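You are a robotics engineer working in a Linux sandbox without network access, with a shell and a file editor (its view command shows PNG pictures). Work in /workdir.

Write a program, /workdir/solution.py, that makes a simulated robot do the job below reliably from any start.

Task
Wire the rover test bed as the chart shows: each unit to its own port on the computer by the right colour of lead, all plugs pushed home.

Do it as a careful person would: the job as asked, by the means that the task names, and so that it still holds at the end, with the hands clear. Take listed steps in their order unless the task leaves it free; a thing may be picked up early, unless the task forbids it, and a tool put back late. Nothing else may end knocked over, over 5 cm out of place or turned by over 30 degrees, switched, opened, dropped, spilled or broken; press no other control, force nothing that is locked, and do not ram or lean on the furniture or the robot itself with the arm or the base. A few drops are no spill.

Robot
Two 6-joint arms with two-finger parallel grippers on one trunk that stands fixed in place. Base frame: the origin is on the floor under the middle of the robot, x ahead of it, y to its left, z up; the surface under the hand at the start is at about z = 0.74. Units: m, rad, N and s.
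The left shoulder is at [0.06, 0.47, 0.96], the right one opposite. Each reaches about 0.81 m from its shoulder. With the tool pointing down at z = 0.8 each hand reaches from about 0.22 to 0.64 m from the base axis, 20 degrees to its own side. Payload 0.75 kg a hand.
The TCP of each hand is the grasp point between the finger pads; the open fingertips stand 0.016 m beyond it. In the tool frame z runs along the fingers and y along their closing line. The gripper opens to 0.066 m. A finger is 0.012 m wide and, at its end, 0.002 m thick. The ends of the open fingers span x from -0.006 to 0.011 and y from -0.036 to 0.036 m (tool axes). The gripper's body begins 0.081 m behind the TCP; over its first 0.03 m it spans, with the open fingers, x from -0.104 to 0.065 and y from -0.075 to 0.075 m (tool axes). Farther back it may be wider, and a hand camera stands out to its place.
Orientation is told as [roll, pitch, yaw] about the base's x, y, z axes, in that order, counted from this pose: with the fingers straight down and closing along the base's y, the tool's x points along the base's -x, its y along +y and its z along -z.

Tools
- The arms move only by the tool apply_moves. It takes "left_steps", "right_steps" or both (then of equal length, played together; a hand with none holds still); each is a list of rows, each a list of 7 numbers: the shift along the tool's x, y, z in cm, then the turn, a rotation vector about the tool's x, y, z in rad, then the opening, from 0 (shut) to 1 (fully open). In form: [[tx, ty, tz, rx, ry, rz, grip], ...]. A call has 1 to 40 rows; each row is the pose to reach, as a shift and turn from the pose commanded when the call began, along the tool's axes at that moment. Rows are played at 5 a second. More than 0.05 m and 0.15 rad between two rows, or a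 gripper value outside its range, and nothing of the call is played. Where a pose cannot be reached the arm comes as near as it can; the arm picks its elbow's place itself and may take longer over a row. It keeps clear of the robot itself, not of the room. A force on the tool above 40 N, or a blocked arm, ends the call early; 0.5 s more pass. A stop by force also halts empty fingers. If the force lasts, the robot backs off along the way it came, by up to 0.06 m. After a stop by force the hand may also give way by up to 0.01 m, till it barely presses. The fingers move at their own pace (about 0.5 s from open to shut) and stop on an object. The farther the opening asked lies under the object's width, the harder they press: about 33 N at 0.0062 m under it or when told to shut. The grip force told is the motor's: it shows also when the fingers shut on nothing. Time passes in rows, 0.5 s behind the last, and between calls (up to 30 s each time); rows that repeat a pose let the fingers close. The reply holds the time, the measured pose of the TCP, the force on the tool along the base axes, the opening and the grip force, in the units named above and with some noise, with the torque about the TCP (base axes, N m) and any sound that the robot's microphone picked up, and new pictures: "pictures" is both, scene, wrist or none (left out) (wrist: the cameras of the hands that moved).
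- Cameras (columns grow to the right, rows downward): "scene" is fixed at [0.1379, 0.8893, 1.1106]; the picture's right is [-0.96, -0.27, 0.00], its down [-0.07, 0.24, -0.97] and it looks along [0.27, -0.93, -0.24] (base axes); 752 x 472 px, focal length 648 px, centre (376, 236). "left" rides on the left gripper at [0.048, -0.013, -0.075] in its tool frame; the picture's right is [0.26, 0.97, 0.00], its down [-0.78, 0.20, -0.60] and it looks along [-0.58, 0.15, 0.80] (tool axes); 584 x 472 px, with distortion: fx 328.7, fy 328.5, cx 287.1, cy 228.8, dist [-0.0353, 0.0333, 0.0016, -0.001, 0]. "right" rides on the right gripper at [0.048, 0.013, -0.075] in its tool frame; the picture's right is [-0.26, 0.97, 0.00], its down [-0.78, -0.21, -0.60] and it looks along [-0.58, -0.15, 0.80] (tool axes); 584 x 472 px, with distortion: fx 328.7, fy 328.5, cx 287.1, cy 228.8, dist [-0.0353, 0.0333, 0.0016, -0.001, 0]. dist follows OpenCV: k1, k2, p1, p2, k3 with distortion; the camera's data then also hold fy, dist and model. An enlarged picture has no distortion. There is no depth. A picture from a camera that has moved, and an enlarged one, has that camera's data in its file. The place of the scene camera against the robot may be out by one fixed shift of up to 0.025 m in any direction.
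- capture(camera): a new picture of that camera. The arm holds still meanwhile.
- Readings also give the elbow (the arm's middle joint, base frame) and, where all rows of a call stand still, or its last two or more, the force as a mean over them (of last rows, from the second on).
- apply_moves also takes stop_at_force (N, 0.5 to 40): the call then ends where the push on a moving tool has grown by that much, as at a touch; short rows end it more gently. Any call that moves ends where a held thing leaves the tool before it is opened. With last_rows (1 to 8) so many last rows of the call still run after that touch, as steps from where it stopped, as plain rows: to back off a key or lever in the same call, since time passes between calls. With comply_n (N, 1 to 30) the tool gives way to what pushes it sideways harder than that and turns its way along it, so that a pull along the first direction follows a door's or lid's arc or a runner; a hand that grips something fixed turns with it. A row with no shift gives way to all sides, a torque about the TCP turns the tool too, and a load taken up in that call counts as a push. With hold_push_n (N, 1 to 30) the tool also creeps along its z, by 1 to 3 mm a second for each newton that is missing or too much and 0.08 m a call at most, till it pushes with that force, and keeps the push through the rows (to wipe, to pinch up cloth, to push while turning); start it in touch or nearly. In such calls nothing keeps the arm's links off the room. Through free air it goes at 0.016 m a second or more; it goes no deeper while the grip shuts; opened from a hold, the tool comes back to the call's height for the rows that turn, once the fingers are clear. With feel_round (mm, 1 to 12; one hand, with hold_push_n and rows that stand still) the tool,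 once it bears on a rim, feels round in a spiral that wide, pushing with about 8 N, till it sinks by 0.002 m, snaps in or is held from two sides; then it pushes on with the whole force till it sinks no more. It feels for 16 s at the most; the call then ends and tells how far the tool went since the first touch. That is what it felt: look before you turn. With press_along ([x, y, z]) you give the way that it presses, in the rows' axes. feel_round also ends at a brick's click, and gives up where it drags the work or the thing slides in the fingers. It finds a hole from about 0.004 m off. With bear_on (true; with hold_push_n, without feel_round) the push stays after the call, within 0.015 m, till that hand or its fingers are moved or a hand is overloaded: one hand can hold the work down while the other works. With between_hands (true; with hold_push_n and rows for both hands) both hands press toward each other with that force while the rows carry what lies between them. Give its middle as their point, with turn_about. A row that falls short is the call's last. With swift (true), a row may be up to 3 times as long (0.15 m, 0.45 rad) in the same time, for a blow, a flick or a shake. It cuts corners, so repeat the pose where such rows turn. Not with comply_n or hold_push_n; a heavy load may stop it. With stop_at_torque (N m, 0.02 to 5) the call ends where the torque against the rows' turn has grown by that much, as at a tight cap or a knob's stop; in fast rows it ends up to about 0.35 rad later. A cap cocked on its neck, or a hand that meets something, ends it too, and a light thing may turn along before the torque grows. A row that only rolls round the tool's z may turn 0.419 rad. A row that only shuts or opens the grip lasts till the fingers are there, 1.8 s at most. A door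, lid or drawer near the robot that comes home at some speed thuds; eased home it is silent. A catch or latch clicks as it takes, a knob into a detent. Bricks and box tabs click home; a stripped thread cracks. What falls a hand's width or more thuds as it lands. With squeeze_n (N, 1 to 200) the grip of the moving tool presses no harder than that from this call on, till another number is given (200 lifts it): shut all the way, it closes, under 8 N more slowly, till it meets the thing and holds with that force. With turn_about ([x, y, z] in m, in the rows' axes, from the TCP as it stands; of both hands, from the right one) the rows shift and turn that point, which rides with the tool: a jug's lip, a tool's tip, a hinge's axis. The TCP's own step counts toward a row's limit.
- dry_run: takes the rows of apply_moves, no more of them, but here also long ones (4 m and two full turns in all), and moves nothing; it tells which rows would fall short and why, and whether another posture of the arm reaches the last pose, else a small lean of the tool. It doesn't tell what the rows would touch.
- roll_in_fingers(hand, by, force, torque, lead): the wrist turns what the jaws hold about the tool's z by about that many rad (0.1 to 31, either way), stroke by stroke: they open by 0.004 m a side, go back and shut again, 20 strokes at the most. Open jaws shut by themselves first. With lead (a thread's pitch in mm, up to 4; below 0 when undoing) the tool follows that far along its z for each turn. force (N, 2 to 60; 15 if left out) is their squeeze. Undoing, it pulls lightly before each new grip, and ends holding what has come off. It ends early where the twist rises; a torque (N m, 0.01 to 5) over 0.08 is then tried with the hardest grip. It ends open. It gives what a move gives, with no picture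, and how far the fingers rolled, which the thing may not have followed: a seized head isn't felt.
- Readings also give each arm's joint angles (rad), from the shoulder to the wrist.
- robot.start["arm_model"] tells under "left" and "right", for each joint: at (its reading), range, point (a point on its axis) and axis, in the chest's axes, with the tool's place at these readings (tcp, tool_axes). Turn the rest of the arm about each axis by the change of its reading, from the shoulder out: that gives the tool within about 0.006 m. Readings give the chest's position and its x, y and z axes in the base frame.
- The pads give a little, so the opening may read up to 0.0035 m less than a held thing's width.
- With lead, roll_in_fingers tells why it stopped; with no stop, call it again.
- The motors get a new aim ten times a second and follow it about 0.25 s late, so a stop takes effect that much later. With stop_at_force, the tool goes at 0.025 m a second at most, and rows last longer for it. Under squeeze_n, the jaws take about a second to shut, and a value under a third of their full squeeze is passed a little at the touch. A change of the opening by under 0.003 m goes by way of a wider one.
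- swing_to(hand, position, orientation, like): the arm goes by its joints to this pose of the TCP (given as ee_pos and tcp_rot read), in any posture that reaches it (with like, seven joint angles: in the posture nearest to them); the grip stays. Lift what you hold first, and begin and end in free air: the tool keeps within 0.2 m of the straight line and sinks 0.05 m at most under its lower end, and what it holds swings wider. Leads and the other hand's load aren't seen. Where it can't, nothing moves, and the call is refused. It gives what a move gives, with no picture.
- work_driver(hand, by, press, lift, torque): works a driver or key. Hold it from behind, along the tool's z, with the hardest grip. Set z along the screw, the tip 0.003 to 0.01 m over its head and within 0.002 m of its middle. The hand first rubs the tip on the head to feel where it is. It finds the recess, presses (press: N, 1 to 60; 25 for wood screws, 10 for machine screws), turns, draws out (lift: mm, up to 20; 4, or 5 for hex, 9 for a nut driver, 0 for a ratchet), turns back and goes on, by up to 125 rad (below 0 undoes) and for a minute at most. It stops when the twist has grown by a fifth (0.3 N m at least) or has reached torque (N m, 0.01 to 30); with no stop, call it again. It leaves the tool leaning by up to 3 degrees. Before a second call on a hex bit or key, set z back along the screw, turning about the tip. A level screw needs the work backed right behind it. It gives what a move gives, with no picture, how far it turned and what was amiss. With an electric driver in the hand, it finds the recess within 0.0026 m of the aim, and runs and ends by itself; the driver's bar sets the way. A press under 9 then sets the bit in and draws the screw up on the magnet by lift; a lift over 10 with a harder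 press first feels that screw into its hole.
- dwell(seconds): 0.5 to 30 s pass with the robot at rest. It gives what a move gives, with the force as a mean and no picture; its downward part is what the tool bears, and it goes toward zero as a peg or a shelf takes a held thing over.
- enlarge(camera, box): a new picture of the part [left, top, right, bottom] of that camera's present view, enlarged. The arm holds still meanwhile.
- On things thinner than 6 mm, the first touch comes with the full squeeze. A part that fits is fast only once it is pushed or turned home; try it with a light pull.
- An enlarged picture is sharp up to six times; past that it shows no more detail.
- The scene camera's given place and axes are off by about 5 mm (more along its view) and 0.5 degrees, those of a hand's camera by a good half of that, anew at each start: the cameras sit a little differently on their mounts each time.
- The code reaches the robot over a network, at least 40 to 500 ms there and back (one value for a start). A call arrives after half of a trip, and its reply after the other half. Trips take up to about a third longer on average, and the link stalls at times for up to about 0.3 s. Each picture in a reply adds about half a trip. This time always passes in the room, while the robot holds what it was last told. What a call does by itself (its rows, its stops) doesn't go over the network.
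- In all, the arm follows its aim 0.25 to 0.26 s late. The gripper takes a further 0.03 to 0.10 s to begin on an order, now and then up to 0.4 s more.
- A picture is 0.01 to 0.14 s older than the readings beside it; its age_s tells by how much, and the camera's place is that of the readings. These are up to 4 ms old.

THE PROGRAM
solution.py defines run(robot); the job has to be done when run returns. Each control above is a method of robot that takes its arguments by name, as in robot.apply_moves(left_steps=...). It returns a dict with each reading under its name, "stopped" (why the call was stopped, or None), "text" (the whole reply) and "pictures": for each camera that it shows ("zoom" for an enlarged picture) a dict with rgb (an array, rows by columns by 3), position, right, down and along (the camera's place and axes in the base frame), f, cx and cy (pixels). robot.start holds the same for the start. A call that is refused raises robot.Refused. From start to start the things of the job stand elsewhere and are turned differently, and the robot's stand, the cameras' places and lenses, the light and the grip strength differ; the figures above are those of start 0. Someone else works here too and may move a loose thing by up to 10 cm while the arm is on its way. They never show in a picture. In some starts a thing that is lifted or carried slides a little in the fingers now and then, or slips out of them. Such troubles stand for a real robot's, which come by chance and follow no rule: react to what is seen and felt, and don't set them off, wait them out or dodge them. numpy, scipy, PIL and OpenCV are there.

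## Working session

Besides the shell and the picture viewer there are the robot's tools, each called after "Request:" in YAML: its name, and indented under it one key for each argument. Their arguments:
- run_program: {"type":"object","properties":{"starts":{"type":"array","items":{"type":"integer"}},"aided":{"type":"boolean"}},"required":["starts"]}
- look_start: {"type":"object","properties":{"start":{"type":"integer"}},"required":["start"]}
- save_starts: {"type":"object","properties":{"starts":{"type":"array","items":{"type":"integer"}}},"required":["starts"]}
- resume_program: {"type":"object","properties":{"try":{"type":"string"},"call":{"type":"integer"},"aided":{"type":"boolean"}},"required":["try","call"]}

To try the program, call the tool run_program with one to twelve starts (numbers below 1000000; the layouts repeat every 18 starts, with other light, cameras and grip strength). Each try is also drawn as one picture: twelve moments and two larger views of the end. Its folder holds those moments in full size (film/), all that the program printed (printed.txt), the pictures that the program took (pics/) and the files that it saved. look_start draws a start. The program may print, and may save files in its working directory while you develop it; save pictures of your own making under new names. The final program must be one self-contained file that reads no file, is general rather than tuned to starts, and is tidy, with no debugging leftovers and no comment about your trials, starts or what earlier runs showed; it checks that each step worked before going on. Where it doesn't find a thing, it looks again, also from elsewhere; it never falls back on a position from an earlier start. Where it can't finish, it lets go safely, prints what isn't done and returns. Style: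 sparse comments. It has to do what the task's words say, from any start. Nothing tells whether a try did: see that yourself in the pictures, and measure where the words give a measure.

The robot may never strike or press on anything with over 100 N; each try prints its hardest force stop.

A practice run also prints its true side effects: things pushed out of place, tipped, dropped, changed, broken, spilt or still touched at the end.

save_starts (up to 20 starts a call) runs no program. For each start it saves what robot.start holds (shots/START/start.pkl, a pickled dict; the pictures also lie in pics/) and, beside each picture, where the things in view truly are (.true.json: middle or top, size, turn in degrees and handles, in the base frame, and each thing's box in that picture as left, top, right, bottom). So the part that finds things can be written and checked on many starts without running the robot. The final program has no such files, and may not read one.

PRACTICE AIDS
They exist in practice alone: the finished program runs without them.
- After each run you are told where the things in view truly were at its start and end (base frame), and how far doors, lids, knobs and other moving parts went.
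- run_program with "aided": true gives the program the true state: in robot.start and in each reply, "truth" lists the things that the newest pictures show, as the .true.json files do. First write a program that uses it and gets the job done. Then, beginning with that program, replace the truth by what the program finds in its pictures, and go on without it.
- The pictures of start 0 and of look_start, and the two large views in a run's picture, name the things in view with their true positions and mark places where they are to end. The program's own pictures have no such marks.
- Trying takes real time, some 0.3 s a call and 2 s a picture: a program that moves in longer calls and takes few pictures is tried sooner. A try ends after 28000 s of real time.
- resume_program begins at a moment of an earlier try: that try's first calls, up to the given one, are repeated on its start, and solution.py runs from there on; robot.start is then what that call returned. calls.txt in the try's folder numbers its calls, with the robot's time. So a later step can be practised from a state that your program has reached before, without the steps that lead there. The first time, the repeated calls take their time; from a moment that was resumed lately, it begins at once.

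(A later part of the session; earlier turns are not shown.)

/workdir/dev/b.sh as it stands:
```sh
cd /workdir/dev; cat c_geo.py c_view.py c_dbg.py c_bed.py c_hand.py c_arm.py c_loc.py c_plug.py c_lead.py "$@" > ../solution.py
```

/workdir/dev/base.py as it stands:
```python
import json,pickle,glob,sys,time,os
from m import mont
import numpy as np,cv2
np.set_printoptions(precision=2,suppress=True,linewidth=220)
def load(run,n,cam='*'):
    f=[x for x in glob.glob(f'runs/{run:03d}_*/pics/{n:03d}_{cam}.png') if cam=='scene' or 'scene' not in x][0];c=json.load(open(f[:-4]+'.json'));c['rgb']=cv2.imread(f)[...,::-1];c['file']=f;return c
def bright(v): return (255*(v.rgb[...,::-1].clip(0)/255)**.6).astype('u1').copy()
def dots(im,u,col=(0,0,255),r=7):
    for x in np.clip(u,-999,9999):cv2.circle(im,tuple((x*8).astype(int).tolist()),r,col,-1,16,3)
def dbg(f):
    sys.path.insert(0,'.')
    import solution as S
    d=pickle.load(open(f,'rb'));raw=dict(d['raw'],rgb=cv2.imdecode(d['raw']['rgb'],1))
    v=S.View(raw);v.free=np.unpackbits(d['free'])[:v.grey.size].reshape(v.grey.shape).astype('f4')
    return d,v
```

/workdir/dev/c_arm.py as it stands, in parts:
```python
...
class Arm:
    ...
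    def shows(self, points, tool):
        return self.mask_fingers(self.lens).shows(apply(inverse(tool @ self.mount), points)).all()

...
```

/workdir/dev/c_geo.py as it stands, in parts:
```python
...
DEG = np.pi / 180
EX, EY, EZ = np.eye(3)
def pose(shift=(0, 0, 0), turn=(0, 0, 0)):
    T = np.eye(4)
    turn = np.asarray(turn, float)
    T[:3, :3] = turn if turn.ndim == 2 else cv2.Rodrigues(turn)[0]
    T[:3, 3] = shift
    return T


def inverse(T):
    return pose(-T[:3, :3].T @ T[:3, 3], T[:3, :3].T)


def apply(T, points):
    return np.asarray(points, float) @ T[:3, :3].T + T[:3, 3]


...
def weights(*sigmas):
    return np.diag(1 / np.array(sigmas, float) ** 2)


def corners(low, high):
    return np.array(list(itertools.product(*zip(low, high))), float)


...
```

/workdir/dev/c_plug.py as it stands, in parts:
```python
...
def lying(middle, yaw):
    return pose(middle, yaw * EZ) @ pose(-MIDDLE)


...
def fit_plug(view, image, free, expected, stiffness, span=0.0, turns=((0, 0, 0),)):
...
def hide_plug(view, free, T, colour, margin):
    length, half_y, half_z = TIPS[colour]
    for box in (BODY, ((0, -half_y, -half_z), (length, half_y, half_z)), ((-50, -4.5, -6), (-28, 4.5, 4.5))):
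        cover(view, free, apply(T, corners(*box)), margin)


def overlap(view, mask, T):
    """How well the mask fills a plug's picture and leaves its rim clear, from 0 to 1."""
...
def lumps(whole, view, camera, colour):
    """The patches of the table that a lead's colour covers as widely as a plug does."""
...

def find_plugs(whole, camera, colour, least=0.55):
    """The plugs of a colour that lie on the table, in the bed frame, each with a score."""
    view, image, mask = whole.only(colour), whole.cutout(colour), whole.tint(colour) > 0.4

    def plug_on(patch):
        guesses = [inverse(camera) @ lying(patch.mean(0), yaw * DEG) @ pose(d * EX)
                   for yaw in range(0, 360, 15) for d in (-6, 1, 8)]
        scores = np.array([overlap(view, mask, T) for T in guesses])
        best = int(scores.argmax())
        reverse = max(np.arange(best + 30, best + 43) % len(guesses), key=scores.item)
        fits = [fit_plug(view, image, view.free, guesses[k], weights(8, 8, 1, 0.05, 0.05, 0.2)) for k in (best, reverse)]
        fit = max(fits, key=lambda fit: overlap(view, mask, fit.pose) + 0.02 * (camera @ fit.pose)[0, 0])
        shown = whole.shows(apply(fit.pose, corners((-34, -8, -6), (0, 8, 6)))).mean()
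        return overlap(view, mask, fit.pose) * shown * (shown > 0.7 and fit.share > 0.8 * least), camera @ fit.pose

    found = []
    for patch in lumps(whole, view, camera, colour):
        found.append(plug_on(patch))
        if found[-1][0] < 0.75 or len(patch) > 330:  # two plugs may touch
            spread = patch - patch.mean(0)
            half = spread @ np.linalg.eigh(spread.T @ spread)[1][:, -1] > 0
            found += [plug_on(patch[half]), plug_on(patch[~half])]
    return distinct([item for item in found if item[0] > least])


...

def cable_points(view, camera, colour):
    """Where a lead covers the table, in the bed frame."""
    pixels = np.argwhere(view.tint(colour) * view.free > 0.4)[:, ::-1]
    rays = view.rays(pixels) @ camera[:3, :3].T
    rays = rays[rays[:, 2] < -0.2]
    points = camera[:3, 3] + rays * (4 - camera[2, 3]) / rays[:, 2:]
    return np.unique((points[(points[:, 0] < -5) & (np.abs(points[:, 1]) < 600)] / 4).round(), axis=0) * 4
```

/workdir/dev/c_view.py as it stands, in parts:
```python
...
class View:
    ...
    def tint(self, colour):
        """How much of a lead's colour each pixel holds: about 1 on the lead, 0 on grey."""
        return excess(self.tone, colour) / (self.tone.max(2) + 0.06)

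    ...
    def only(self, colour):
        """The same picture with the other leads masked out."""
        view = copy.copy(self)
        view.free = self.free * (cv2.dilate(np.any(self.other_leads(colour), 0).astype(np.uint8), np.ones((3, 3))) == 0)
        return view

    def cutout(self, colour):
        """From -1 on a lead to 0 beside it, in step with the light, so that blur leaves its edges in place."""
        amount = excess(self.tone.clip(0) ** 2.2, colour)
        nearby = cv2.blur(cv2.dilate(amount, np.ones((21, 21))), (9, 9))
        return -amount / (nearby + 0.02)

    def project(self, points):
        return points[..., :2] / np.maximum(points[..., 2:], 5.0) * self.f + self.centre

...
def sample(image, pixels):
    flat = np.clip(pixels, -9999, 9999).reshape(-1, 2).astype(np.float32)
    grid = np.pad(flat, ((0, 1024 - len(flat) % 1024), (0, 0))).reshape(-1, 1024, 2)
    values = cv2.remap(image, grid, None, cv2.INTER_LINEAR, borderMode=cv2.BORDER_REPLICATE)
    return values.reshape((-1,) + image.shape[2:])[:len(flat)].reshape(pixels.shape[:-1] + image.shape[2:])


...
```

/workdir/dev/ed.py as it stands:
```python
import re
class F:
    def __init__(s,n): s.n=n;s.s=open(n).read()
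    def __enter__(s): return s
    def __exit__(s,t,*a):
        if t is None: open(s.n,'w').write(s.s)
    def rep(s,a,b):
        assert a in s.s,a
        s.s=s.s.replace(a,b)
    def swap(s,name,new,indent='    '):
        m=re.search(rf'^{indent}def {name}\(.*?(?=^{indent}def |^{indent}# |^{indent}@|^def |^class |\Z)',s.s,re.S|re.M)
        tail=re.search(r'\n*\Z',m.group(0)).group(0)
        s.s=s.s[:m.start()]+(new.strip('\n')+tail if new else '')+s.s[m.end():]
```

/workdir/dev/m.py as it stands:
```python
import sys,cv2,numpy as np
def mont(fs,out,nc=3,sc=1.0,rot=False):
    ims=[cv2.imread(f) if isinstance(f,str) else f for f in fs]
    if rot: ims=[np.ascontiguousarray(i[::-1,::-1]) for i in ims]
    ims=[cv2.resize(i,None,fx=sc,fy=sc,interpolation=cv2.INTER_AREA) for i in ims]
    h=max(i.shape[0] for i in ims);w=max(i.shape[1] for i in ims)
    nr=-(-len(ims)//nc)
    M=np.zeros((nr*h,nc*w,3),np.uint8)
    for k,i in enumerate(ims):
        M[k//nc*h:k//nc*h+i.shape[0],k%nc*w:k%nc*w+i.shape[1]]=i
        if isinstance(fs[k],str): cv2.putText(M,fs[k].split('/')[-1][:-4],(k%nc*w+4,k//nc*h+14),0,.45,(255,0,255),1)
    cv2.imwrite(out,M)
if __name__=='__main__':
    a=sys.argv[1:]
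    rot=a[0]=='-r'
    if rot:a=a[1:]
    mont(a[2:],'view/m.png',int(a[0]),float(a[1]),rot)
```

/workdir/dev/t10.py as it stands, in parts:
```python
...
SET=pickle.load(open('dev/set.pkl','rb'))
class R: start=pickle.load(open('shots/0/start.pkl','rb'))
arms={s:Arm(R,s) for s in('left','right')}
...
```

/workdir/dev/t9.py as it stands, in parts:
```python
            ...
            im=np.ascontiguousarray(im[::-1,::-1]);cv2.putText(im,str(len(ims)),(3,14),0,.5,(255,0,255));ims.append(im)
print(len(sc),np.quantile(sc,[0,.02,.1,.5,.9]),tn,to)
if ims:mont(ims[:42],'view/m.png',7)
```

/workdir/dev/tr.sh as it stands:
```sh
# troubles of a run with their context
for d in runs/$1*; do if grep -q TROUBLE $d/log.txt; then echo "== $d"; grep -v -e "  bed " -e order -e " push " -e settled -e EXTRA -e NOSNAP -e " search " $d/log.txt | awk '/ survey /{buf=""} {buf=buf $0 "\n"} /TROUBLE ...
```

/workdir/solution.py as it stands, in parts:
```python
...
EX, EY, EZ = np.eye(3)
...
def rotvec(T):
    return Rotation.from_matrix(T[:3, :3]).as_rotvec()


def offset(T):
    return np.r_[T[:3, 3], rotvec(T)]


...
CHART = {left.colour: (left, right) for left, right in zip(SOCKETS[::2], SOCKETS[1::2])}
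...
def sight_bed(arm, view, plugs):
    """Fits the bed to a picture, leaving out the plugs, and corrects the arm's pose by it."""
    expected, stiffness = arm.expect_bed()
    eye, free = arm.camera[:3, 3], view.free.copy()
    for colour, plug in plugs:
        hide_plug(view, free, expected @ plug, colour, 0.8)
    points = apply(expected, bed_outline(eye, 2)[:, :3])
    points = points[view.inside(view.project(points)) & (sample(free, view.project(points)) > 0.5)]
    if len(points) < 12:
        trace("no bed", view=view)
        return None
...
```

View /workdir/view/m.png

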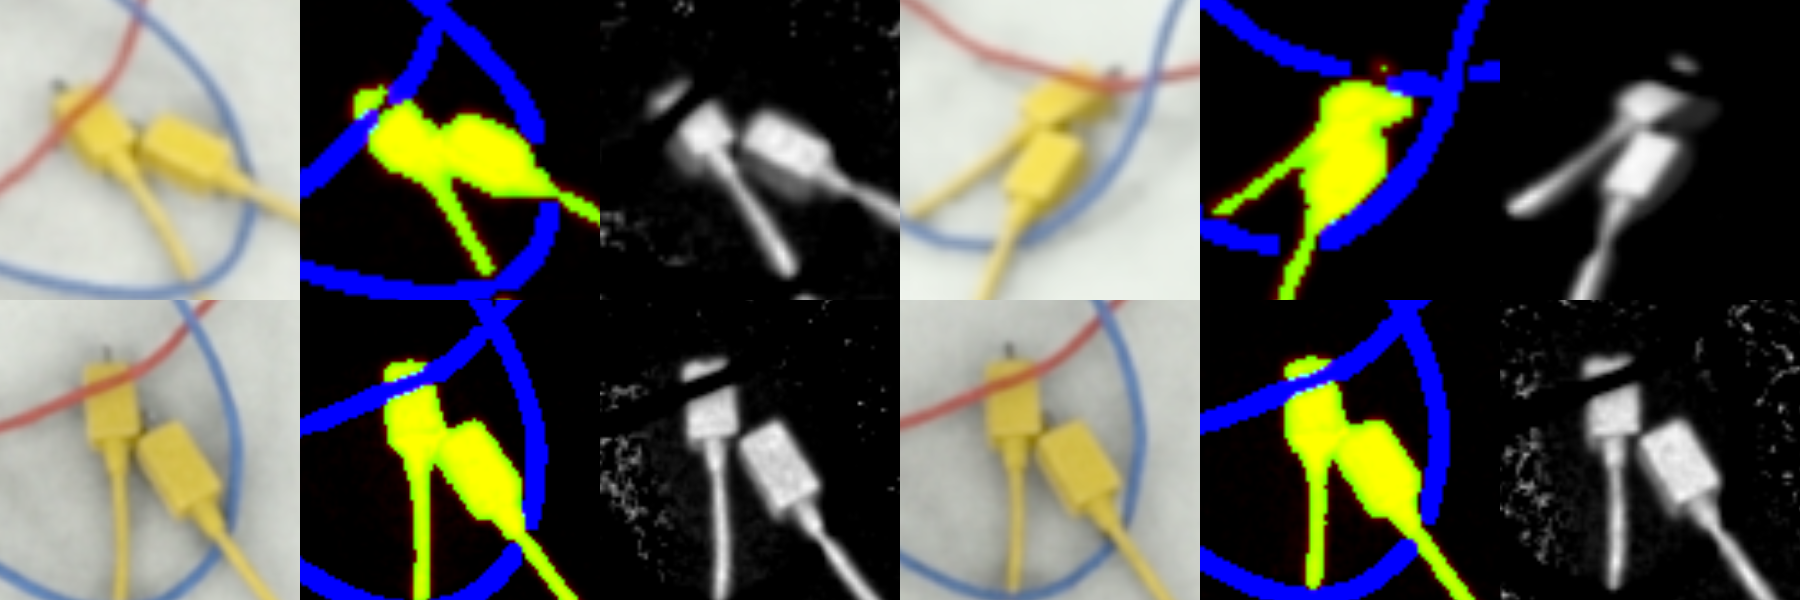

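```bash
cd /workdir/dev; cat > /tmp/e.py <<'E'
from ed import F
with F('c_plug.py') as f:
    f.swap('find_plugs','''
def find_plugs(whole, camera, colour, least=0.58):
    """The plugs of a colour that lie on the table, in the bed frame, each with a score."""
    view, image, mask = whole.only(colour), whole.cutout(colour), (whole.tint(colour) > 0.4).astype(np.float32)

    def rating(fit):
        return 0.7 * overlap(view, mask, fit.pose) + 0.3 * fit.share + 0.015 * (camera @ fit.pose)[0, 0]

    def fit_on(patch):
        guesses = [inverse(camera) @ lying(patch.mean(0), yaw * DEG) @ pose(d * EX)
                   for yaw in range(0, 360, 15) for d in (-6, 1, 8)]
        scores, fits = np.array([overlap(view, mask, T) for T in guesses]), []
        for _ in range(4):
            best = int(scores.argmax())
            fits.append(fit_plug(view, image, view.free, guesses[best], weights(8, 8, 1, 0.05, 0.05, 0.2)))
            scores[(best // 3 * 3 + np.arange(-3, 6)) % len(scores)] = -1
        return max(fits, key=rating)

    found = []
    for patch in lumps(whole, view, camera, colour):
        for _ in range(2):  # two plugs may touch
            fit, spread = fit_on(patch), patch - patch.mean(0)
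            if rating(fit) < 0.8:
                half = spread @ np.linalg.eigh(spread.T @ spread)[1][:, -1] > 0
                fit = max(fit, fit_on(patch[half]), fit_on(patch[~half]), key=rating)
            shown = whole.shows(apply(fit.pose, corners((-34, -8, -6), (0, 8, 6)))).mean()
            if rating(fit) > least and shown > 0.7:
                found.append((rating(fit) * shown, camera @ fit.pose))
            hide_plug(view, mask, fit.pose, colour, 3)
            patch = patch[sample(mask, view.project(apply(inverse(camera), patch))) > 0.5]
            if len(patch) < 60:
                break
    return found
''','')
E
PYTHONPATH=. python3 /tmp/e.py; sh b.sh c_job.py; cd ..; tail -1 /tmp/mkset.out; pgrep -f mkset; sed -i 's/np.quantile(sc,\[0,.02,.1,.5,.9\])/np.quantile(sc,[0,.02,.1,.5,.9])*100/' dev/t9.py; python3 dev/t9.py 018_start16
```

```text
runs/017_start4/pics/313_right.png 508 0.73
4604
0 018_start16/071_right.png red N0.60(-170,104,83) O0.57(-171,106,104)
1 018_start16/156_left.png yellow N0.83(-118,43,26) N0.72(-102,55,-19) O0.64(-143,31,-153)
2 018_start16/157_right.png yellow N0.72(-103,55,-21) N0.63(-118,41,23) O0.67(-106,65,50)
3 018_start16/191_left.png yellow N0.84(-115,77,24) N0.72(-87,89,-5) O0.69(-103,95,43)
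4 018_start16/227_left.png yellow N0.83(-87,88,-7) N0.78(-116,77,19) O0.70(-103,95,41)
5 018_start16/260_left.png yellow N0.82(-116,77,22) N0.72(-87,88,-6) O0.70(-102,96,39)
6 018_start16/261_right.png yellow N0.77(-116,76,16) O0.71(-101,93,23)
7 018_start16/273_left.png yellow N0.86(-88,88,-7) N0.84(-115,75,15)
8 018_start16/279_left.png yellow N0.86(-87,88,-7) N0.86(-115,74,15)
38 [60.4 62.5 65.3 83.3 87. ] 14.504499912261963 7.583598852157593
```

View /workdir/view/m.png

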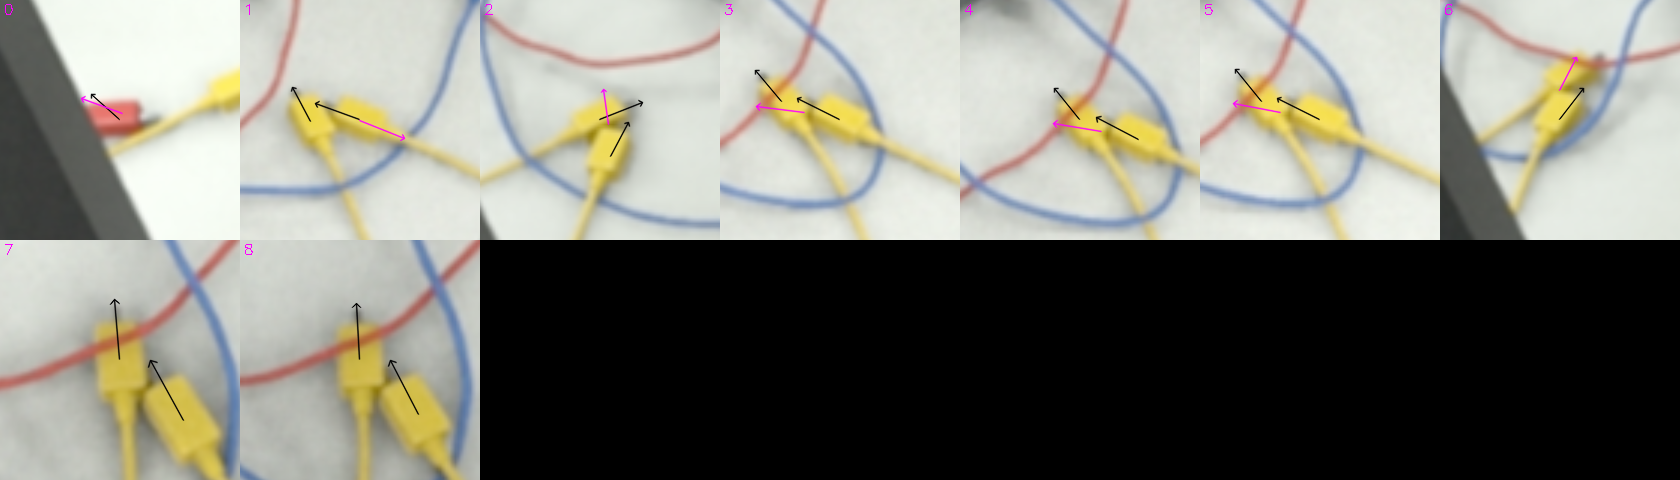

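```bash
cd /workdir; cat > dev/t11.py <<'E'
from base import *
import re
sys.path.insert(0,'.')
import solution as S
from solution import *
class R: start=pickle.load(open('shots/0/start.pkl','rb'))
ims=[]
for run in sorted(sum([glob.glob(f'runs/{a}*') for a in sys.argv[1:]],[])):
  for l in open(run+'/log.txt'):
    m=re.match(r'#(\d+) +held (\d+) ([\d.]+) \[(.*?)\] \[(.*?)\]',l)
    if not m: continue
    p,r=(np.array(m.group(k).split(),float) for k in(4,5))
    if float(m.group(3))>.67 and abs(r[1])<9 and abs(p[1])<1.5: continue
    d,v=dbg(f'{run}/dbg/{int(m.group(1)):03d}.pkl');c=d['colour'];ex=d['expected']
    image=v.cutout(c);out=[];mask=v.tint(c)>.4
    for span,pitch in ((3,0),(8,0),(8,9),(8,-9),(8,18),(8,-18),(8,27),(8,-27)):
        f=fit_plug(v,image,np.ones_like(image),ex,weights(3,.5,3,.01,.15,.01),span,[pitch*DEG*EY])
        s=f"{rotvec(inverse(ex)@f.pose)[1]/DEG:.0f}:{f.share*100:.0f}/{overlap(v,mask,f.pose)*100:.0f}"
        if not any(o.split(':')[0]==s.split(':')[0] for o in out):out.append(s)
    print(run[5:],m.group(1),c[0],p,r[1],*out);ims.append(f'{run}/dbg/{int(m.group(1)):03d}.jpg')
print(len(ims))
E
python3 dev/t11.py 018 | cut -c1-150
```

```text
018_start11 29 y [-25.2   0.2  -1.2] -7.2 -6:26/72 -7:54/88 7:37/82 -0:0/64 -12:17/40
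018_start11 31 y [-25.5   0.3  -0.9] -0.3 -0:57/89 -1:51/90 12:25/84 -3:12/76
018_start13 54 y [-26.3   0.5   1. ] 0.4 5:52/86 0:56/89 6:51/86 -15:15/56 1:56/89
018_start13 56 y [-25.   -2.   -7.9] 22.1 -1:60/89 22:73/78 1:16/70
018_start13 58 y [-25.9   0.4   0.7] -24.5 6:36/78 7:36/78 5:2/69 -24:57/89 19:26/38
018_start13 60 y [-23.7  -2.2  -8.7] 23.9 -0:61/89 24:73/79
018_start13 62 y [-26.    0.4   0.6] -22.6 1:5/77 4:7/64 -21:53/90 19:24/38 -23:57/88
018_start13 64 y [-23.7  -2.2  -8.4] 22.8 -1:59/89 23:73/79 20:43/78
018_start13 66 y [-26.1   0.4   0.7] -23.1 1:7/78 7:51/57 -21:53/90 18:20/37 -23:57/88
018_start13 68 y [-23.8  -2.1  -8.4] 22.9 -0:59/89 23:79/79 9:15/69
018_start13 70 y [-26.1   0.4   0.7] -20.4 -0:8/79 4:8/59 -17:53/86 -20:58/88 17:20/37
018_start13 72 y [-23.8  -1.9  -7.6] 20.5 -1:61/89 2:53/88 20:66/79 24:27/73
018_start13 74 y [-25.9   0.4   0.5] -21.6 9:46/79 6:5/63 -22:58/88 18:19/36 3:17/59
018_start13 76 y [-23.3  -2.1  -8.1] 21.6 -1:59/89 22:72/78 3:18/73
018_start15 17 y [-17.5  -1.   -4.8] 1.6 2:53/88 3:33/83 1:53/88
018_start17 47 b [-16.   -0.2   5.5] -16.3 -16:81/92 21:34/52
018_start21 21 b [-15.9   0.6  -7. ] 28.9 -1:71/89 1:71/88 29:80/78
018_start21 23 b [-16.3  -0.2  -1.8] -29.9 1:52/78 -3:25/79 -30:76/89 10:25/78 2:52/79
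018_start21 38 y [-18.7  -2.  -10. ] 19.9 -11:26/54 -19:43/64 -18:41/64 20:76/80
018_start21 40 y [-19.6  -2.  -10. ] -0.1 -0:53/79 -14:34/74 -37:42/66 8:27/51 5:44/53
018_start21 42 y [-22.   -1.8 -10.1] -0.3 -0:80/80 8:24/52 -24:54/80 7:32/52 -23:54/80 16:22/41 -31:50/75
018_start21 44 y [-21.6  -2.1 -10.2] 0.1 0:73/79 3:52/77 -21:52/84 4:23/59 9:29/54
018_start21 46 y [-21.3  -2.1  -9.9] 0.1 0:73/80 -12:34/82 -20:59/86 12:30/47 4:42/54
018_start21 48 y [-21.9  -2.   -9.9] 0.0 0:74/79 17:25/52 -21:61/86 8:37/53 14:31/45 -25:57/81
018_start21 50 y [-30.    0.5  -0.3] -18.2 -0:44/79 -3:13/84 -18:61/88 15:20/37 5:49/46
018_start21 52 y [-31.    0.9   0.4] -0.8 -1:67/85 4:27/85 9:27/73
26
```

```bash
cd /workdir; python3 dev/m.py 3 0.9 runs/018_start13/dbg/05{4,6}.jpg runs/018_start21/dbg/0{21,38,50}.jpg runs/018_start15/dbg/017.jpg
```

```text
(no output)
```

View /workdir/view/m.png

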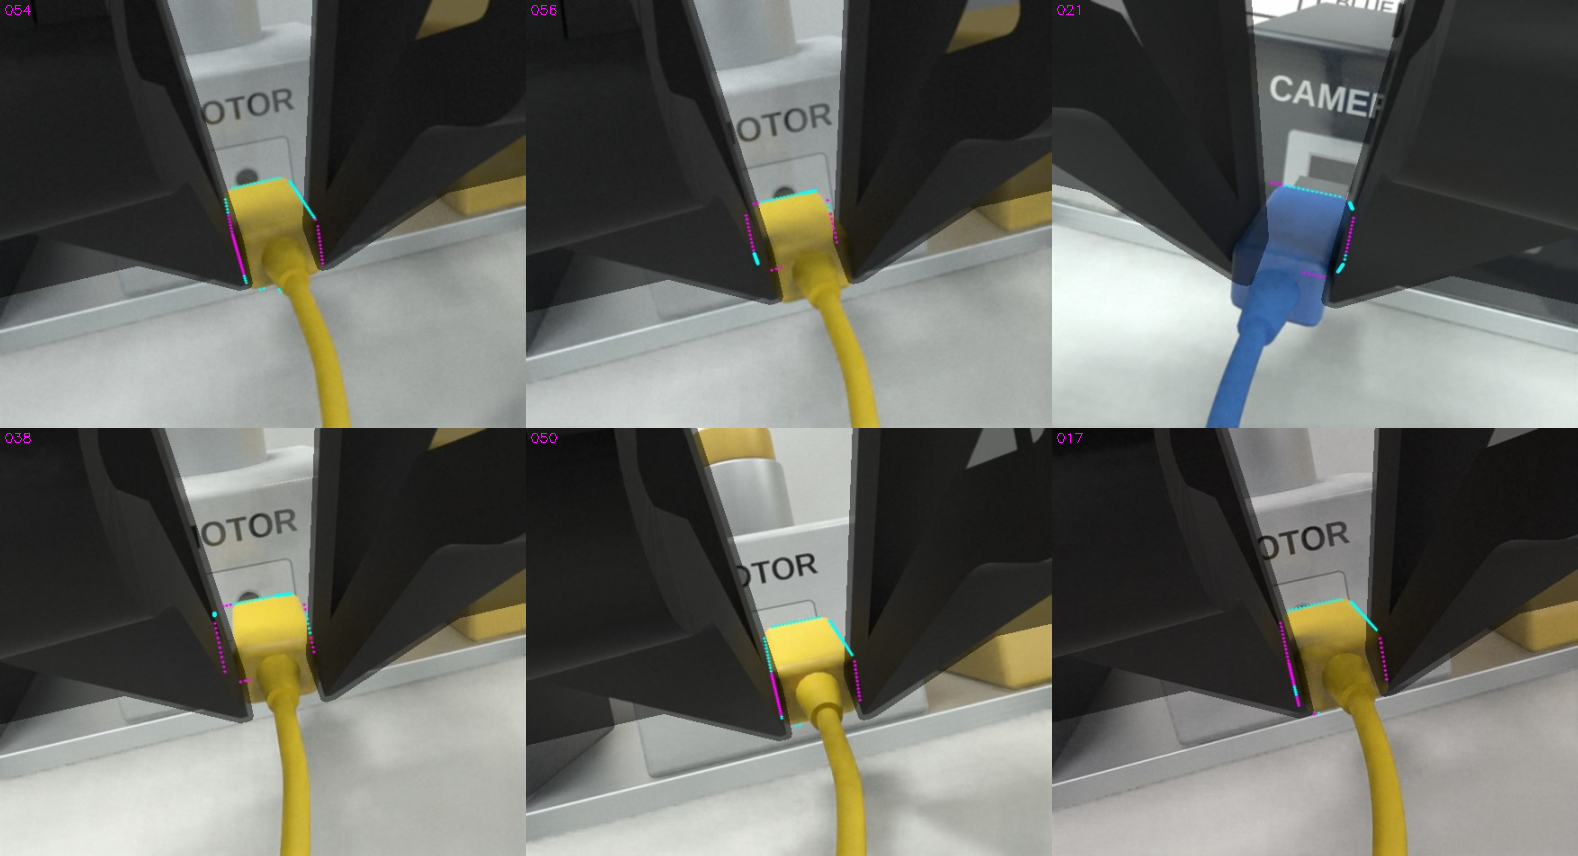

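```bash
cd /workdir; cat > dev/t12.py <<'E'
from base import *
import re
sys.path.insert(0,'.')
from solution import *
rows=[]
for run in sorted(sum([glob.glob(f'runs/{a}*') for a in sys.argv[1:]],[])):
  for l in open(run+'/log.txt'):
    m=re.match(r'#(\d+) +held (\d+) ([\d.]+) \[(.*?)\] \[(.*?)\]',l)
    if not m: continue
    p,r=(np.array(m.group(k).split(),float) for k in(4,5))
    d,v=dbg(f'{run}/dbg/{int(m.group(1)):03d}.pkl');c=d['colour']
    o=overlap(v,v.tint(c)>.4,d['poses'][0]);rows.append((c,o,float(m.group(3)),*p))
    if o<.84: print(run[5:],m.group(1),c,round(o,2),m.group(3),p,r[1])
for c in CHART:
    A=np.array([r[1:] for r in rows if r[0]==c]);print(c,len(A));print(np.quantile(A*(100,100,1,1,1),[.02,.1,.5,.9,.98],axis=0).T)
E
python3 dev/t12.py 017 018 | cut -c1-150; pgrep -f mkset
```

```text
017_start0 83 red 0.83 0.80 [-15.6  -0.4   1.2] -0.5
017_start0 85 red 0.83 0.79 [-15.7  -0.4   1.2] 0.2
017_start1 38 green 0.83 0.75 [-16.8   0.4   0.8] -1.5
017_start1 40 green 0.83 0.78 [-17.3   0.5   1. ] -0.3
017_start1 42 green 0.81 0.78 [-16.4   0.2   0.5] 0.5
017_start1 44 green 0.83 0.78 [-17.5   0.5   1. ] -0.3
017_start1 60 yellow 0.76 0.81 [-14.3   0.2   1.5] -0.5
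017_start1 62 yellow 0.76 0.80 [-14.6   0.2   1.6] 0.1
017_start1 85 red 0.84 0.81 [-15.8  -0.2   0.9] -0.8
017_start3 48 blue 0.74 0.78 [-15.2  -0.    2.8] -4.9
017_start3 50 blue 0.76 0.78 [-15.7  -0.1   3. ] 0.5
017_start3 77 yellow 0.78 0.82 [-13.4   0.2   2.3] 4.0
017_start3 79 yellow 0.78 0.83 [-13.6   0.2   2.4] 0.3
017_start3 93 green 0.84 0.82 [-15.1   0.1   1. ] -0.5
017_start3 109 red 0.83 0.86 [-16.4  -0.3   1.4] -0.5
017_start3 111 red 0.84 0.88 [-16.5  -0.3   1.4] 0.2
017_start3 126 yellow 0.8 0.87 [-8.  -0.1 -0.1] 0.1
017_start3 128 yellow 0.78 0.87 [-8.2 -0.2 -0.1] 0.2
017_start5 62 green 0.84 0.86 [-15.1   0.1   1.4] -0.4
017_start5 64 green 0.83 0.87 [-15.    0.1   1.5] -0.1
017_start6 16 blue 0.68 0.35 [-18.8  -1.3   7.7] 28.7
017_start6 88 green 0.83 0.77 [-15.3   0.2   1.3] -0.5
017_start9 36 red 0.81 0.77 [-16.3  -0.4   2. ] -0.2
017_start9 38 red 0.81 0.80 [-16.4  -0.4   2. ] 0.2
017_start9 67 blue 0.67 0.52 [-21.2  -1.7   7.5] 28.5
017_start9 90 yellow 0.78 0.84 [-16.1   0.1   0.7] -0.3
017_start9 92 yellow 0.78 0.84 [-16.3   0.1   0.8] 0.2
018_start10 55 green 0.84 0.80 [-15.1   0.3   1.8] -1.6
018_start10 57 green 0.83 0.85 [-15.3   0.4   1.8] 0.0
018_start10 59 green 0.84 0.80 [-15.    0.3   1.7] -0.0
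018_start10 61 green 0.84 0.84 [-15.2   0.3   1.8] -0.0
018_start10 75 red 0.83 0.75 [-16.8  -0.1   1.8] -0.3
018_start10 77 red 0.83 0.76 [-16.9  -0.1   1.9] 0.3
018_start11 53 red 0.83 0.84 [-16.2  -0.3   1.9] -0.7
018_start11 55 red 0.82 0.88 [-16.2  -0.3   1.9] 0.1
018_start12 43 green 0.83 0.71 [-17.9  -0.4  -1.3] 1.8
018_start12 80 red 0.82 0.80 [-16.1  -0.2  -0. ] -0.7
018_start12 82 red 0.83 0.81 [-16.3  -0.3   0. ] 0.1
018_start13 56 yellow 0.78 0.73 [-25.   -2.   -7.9] 22.1
018_start13 60 yellow 0.79 0.73 [-23.7  -2.2  -8.7] 23.9
018_start13 64 yellow 0.79 0.73 [-23.7  -2.2  -8.4] 22.8
018_start13 68 yellow 0.79 0.79 [-23.8  -2.1  -8.4] 22.9
018_start13 72 yellow 0.79 0.66 [-23.8  -1.9  -7.6] 20.5
018_start13 76 yellow 0.78 0.72 [-23.3  -2.1  -8.1] 21.6
018_start13 110 red 0.82 0.77 [-16.4  -0.2  -0. ] -0.9
018_start13 112 red 0.83 0.78 [-16.5  -0.3   0. ] 0.1
018_start14 59 green 0.83 0.76 [-15.6   0.3   1.3] -0.3
018_start14 61 green 0.83 0.77 [-15.7   0.4   1.3] 0.3
018_start15 81 red 0.82 0.87 [-16.3  -0.2   0.4] -1.1
018_start15 83 red 0.83 0.86 [-16.3  -0.3   0.4] -0.1
018_start16 27 red 0.84 0.77 [-16.7  -0.4   2.2] 0.1
018_start16 45 blue 0.84 0.83 [-15.8  -0.4  -0.1] -2.3
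018_start17 38 red 0.83 0.76 [-16.6  -0.3  -0.1] -0.8
018_start17 40 red 0.84 0.76 [-16.6  -0.3  -0.1] 0.4
018_start21 21 blue 0.78 0.80 [-15.9   0.6  -7. ] 28.9
018_start21 38 yellow 0.8 0.76 [-18.7  -2.  -10. ] 19.9
018_start21 40 yellow 0.8 0.71 [-19.6  -2.  -10. ] -0.1
018_start21 42 yellow 0.8 0.80 [-22.   -1.8 -10.1] -0.3
018_start21 44 yellow 0.79 0.73 [-21.6  -2.1 -10.2] 0.1
018_start21 46 yellow 0.8 0.73 [-21.3  -2.1  -9.9] 0.1
018_start21 48 yellow 0.79 0.74 [-21.9  -2.   -9.9] 0.0
018_start21 107 red 0.81 0.77 [-16.   -0.3  -0.1] -1.0
018_start21 109 red 0.81 0.79 [-16.   -0.4  -0. ] -0.0
018_start22 41 green 0.84 0.84 [-14.5   0.1   0.6] -1.7
018_start22 75 red 0.83 0.79 [-13.8  -0.3   1. ] 0.1
018_start22 77 red 0.83 0.79 [-13.9  -0.4   1. ] 0.1
018_start26 45 red 0.83 0.86 [-15.6  -0.2   1.1] -0.5
018_start26 47 red 0.84 0.85 [-15.7  -0.2   1.1] 0.1
018_start26 85 green 0.84 0.74 [-16.8   0.3   1.6] -1.6
red 72
[[ 81.2  82.5  86.6  89.9  91.9]
 [ 75.   76.   79.   85.   88. ]
 [-17.7 -16.6 -15.8 -13.9 -12.7]
 [ -0.4  -0.4  -0.3  -0.2  -0. ]
 [ -0.1   0.    1.1   2.2   5. ]]
blue 91
[[ 73.1  85.2  89.3  91.8  92.6]
 [ 65.6  72.   78.   82.   83. ]
 [-20.1 -18.5 -15.1 -14.1 -13.5]
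 [ -0.7  -0.4  -0.3  -0.1   0.3]
 [ -2.   -1.1   1.1   3.3   6.1]]
yellow 95
[[ 77.6  78.6  88.3  90.9  92.2]
 [ 55.9  63.   79.   83.   86.1]
 [-26.7 -25.1 -15.4 -13.5 -11.9]
 [ -2.1  -2.    0.2   0.4   0.5]
 [-10.   -8.    1.    2.7   3.6]]
green 94
[[ 82.9  83.5  86.7  88.8  92.5]
 [ 71.9  74.   78.   83.   86.1]
 [-19.  -16.9 -15.4 -14.7 -13.8]
 [ -0.4  -0.2   0.2   0.4   0.5]
 [ -0.2   0.4   1.5   2.4   3.4]]
4604
```

```bash
cd /workdir/dev; cat > /tmp/e.py <<'E'
from ed import F
with F('c_plug.py') as f:
    f.rep('''def cable_points(''','''def fit_held(view, expected, colour):
    """Fits a plug that the fingers hold, allowing for it to have slid or tilted; None where that fails."""
    image, mask, everywhere = view.cutout(colour), view.tint(colour) > 0.4, np.ones_like(view.grey)
    rated = []
    for span, pitch in ((3, 0), (8, 0), (14, 0), (8, 9), (8, -9), (8, 18), (8, -18), (8, 27), (8, -27)):
        fit = fit_plug(view, image, everywhere, expected, weights(3, 0.5, 3, 0.01, 0.15, 0.01), span, [pitch * DEG * EY])
        rated.append((overlap(view, mask, fit.pose) + 0.25 * fit.share, fit))
        if rated[-1][0] > 1.02:
            break
    rating, fit = max(rated, key=lambda item: item[0])
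    fit.rating = rating #D
    return fit if rating > 0.9 and fit.share > 0.45 else None


def cable_points(''')
E
PYTHONPATH=. python3 /tmp/e.py; sh b.sh c_job.py; cd ..; cat > dev/t12.py <<'E'
from base import *
import re
sys.path.insert(0,'.')
from solution import *
ims=[]
for run in sorted(sum([glob.glob(f'runs/{a}*') for a in sys.argv[1:]],[])):
  for l in open(run+'/log.txt'):
    m=re.match(r'#(\d+) +held (\d+) ([\d.]+) \[(.*?)\] \[(.*?)\]',l)
    if not m: continue
    p,r=(np.array(m.group(k).split(),float) for k in(4,5))
    d,v=dbg(f'{run}/dbg/{int(m.group(1)):03d}.pkl');c=d['colour']
    f=fit_held(v,d['expected'],c);D=None if f is None else offset(inverse(d['poses'][0]@pose(8*EX))@f.pose@pose(8*EX))/U
    if f is None or abs(D[1:3]).max()>.5:
        print(run[5:],m.group(1),c,m.group(3),p,r[1],f and (round(f.rating,2),round(f.share,2),apply(inverse(f.pose)@d['poses'][0],p),D[4].round()))
        im=bright(v)
        if f: dots(im,v.project(apply(f.pose,f.outline[:,:3])),(255,0,255),12)
        im=np.ascontiguousarray(im[::-1,::-1][130:400,160:440]);cv2.putText(im,run[5:]+' '+m.group(1),(3,14),0,.5,(255,0,255));ims.append(im)
mont(ims[:24],'view/m.png',6)
E
python3 dev/t12.py 017 018 | sed 's/np.float64//g; s/array//' | cut -c1-150; pgrep -f mkset
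```

```text
017_start6 16 blue 0.35 [-18.8  -1.3   7.7] 28.7 ((1.04), 0.72, ([-15.1,  -0.3,   0.8]), (-29.0))
017_start9 67 blue 0.52 [-21.2  -1.7   7.5] 28.5 ((1.05), 0.74, ([-16.1,  -0.4,   0.6]), (-30.0))
018_start13 56 yellow 0.73 [-25.   -2.   -7.9] 22.1 ((1.04), 0.6, ([-27.2,   0.7,   1.6]), (-23.0))
018_start13 60 yellow 0.73 [-23.7  -2.2  -8.7] 23.9 ((1.05), 0.61, ([-26.5,   0.6,   1.1]), (-24.0))
018_start13 62 yellow 0.57 [-26.    0.4   0.6] -22.6 ((1.03), 0.53, ([-26.8,   0.3,   0.2]), (2.0))
018_start13 64 yellow 0.73 [-23.7  -2.2  -8.4] 22.8 ((1.04), 0.59, ([-26.6,   0.6,   1.2]), (-24.0))
018_start13 66 yellow 0.58 [-26.1   0.4   0.7] -23.1 ((1.04), 0.53, ([-27.1,   0.4,   0.4]), (2.0))
018_start13 68 yellow 0.79 [-23.8  -2.1  -8.4] 22.9 ((1.04), 0.59, ([-26.2,   0.5,   0.9]), (-23.0))
018_start13 72 yellow 0.66 [-23.8  -1.9  -7.6] 20.5 ((1.04), 0.61, ([-27.1,   0.8,   1.4]), (-21.0))
018_start13 76 yellow 0.72 [-23.3  -2.1  -8.1] 21.6 ((1.04), 0.59, ([-26.4,   0.6,   0.9]), (-22.0))
018_start21 21 blue 0.80 [-15.9   0.6  -7. ] 28.9 ((1.07), 0.71, ([-16.5,  -0.3,  -1.8]), (-30.0))
018_start21 46 yellow 0.73 [-21.3  -2.1  -9.9] 0.1 ((1.0), 0.59, ([-29.7,   0.6,  -0.5]), (-20.0))
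018_start21 48 yellow 0.74 [-21.9  -2.   -9.9] 0.0 ((1.01), 0.61, ([-29.9,   0.7,  -0.4]), (-21.0))
4604
```

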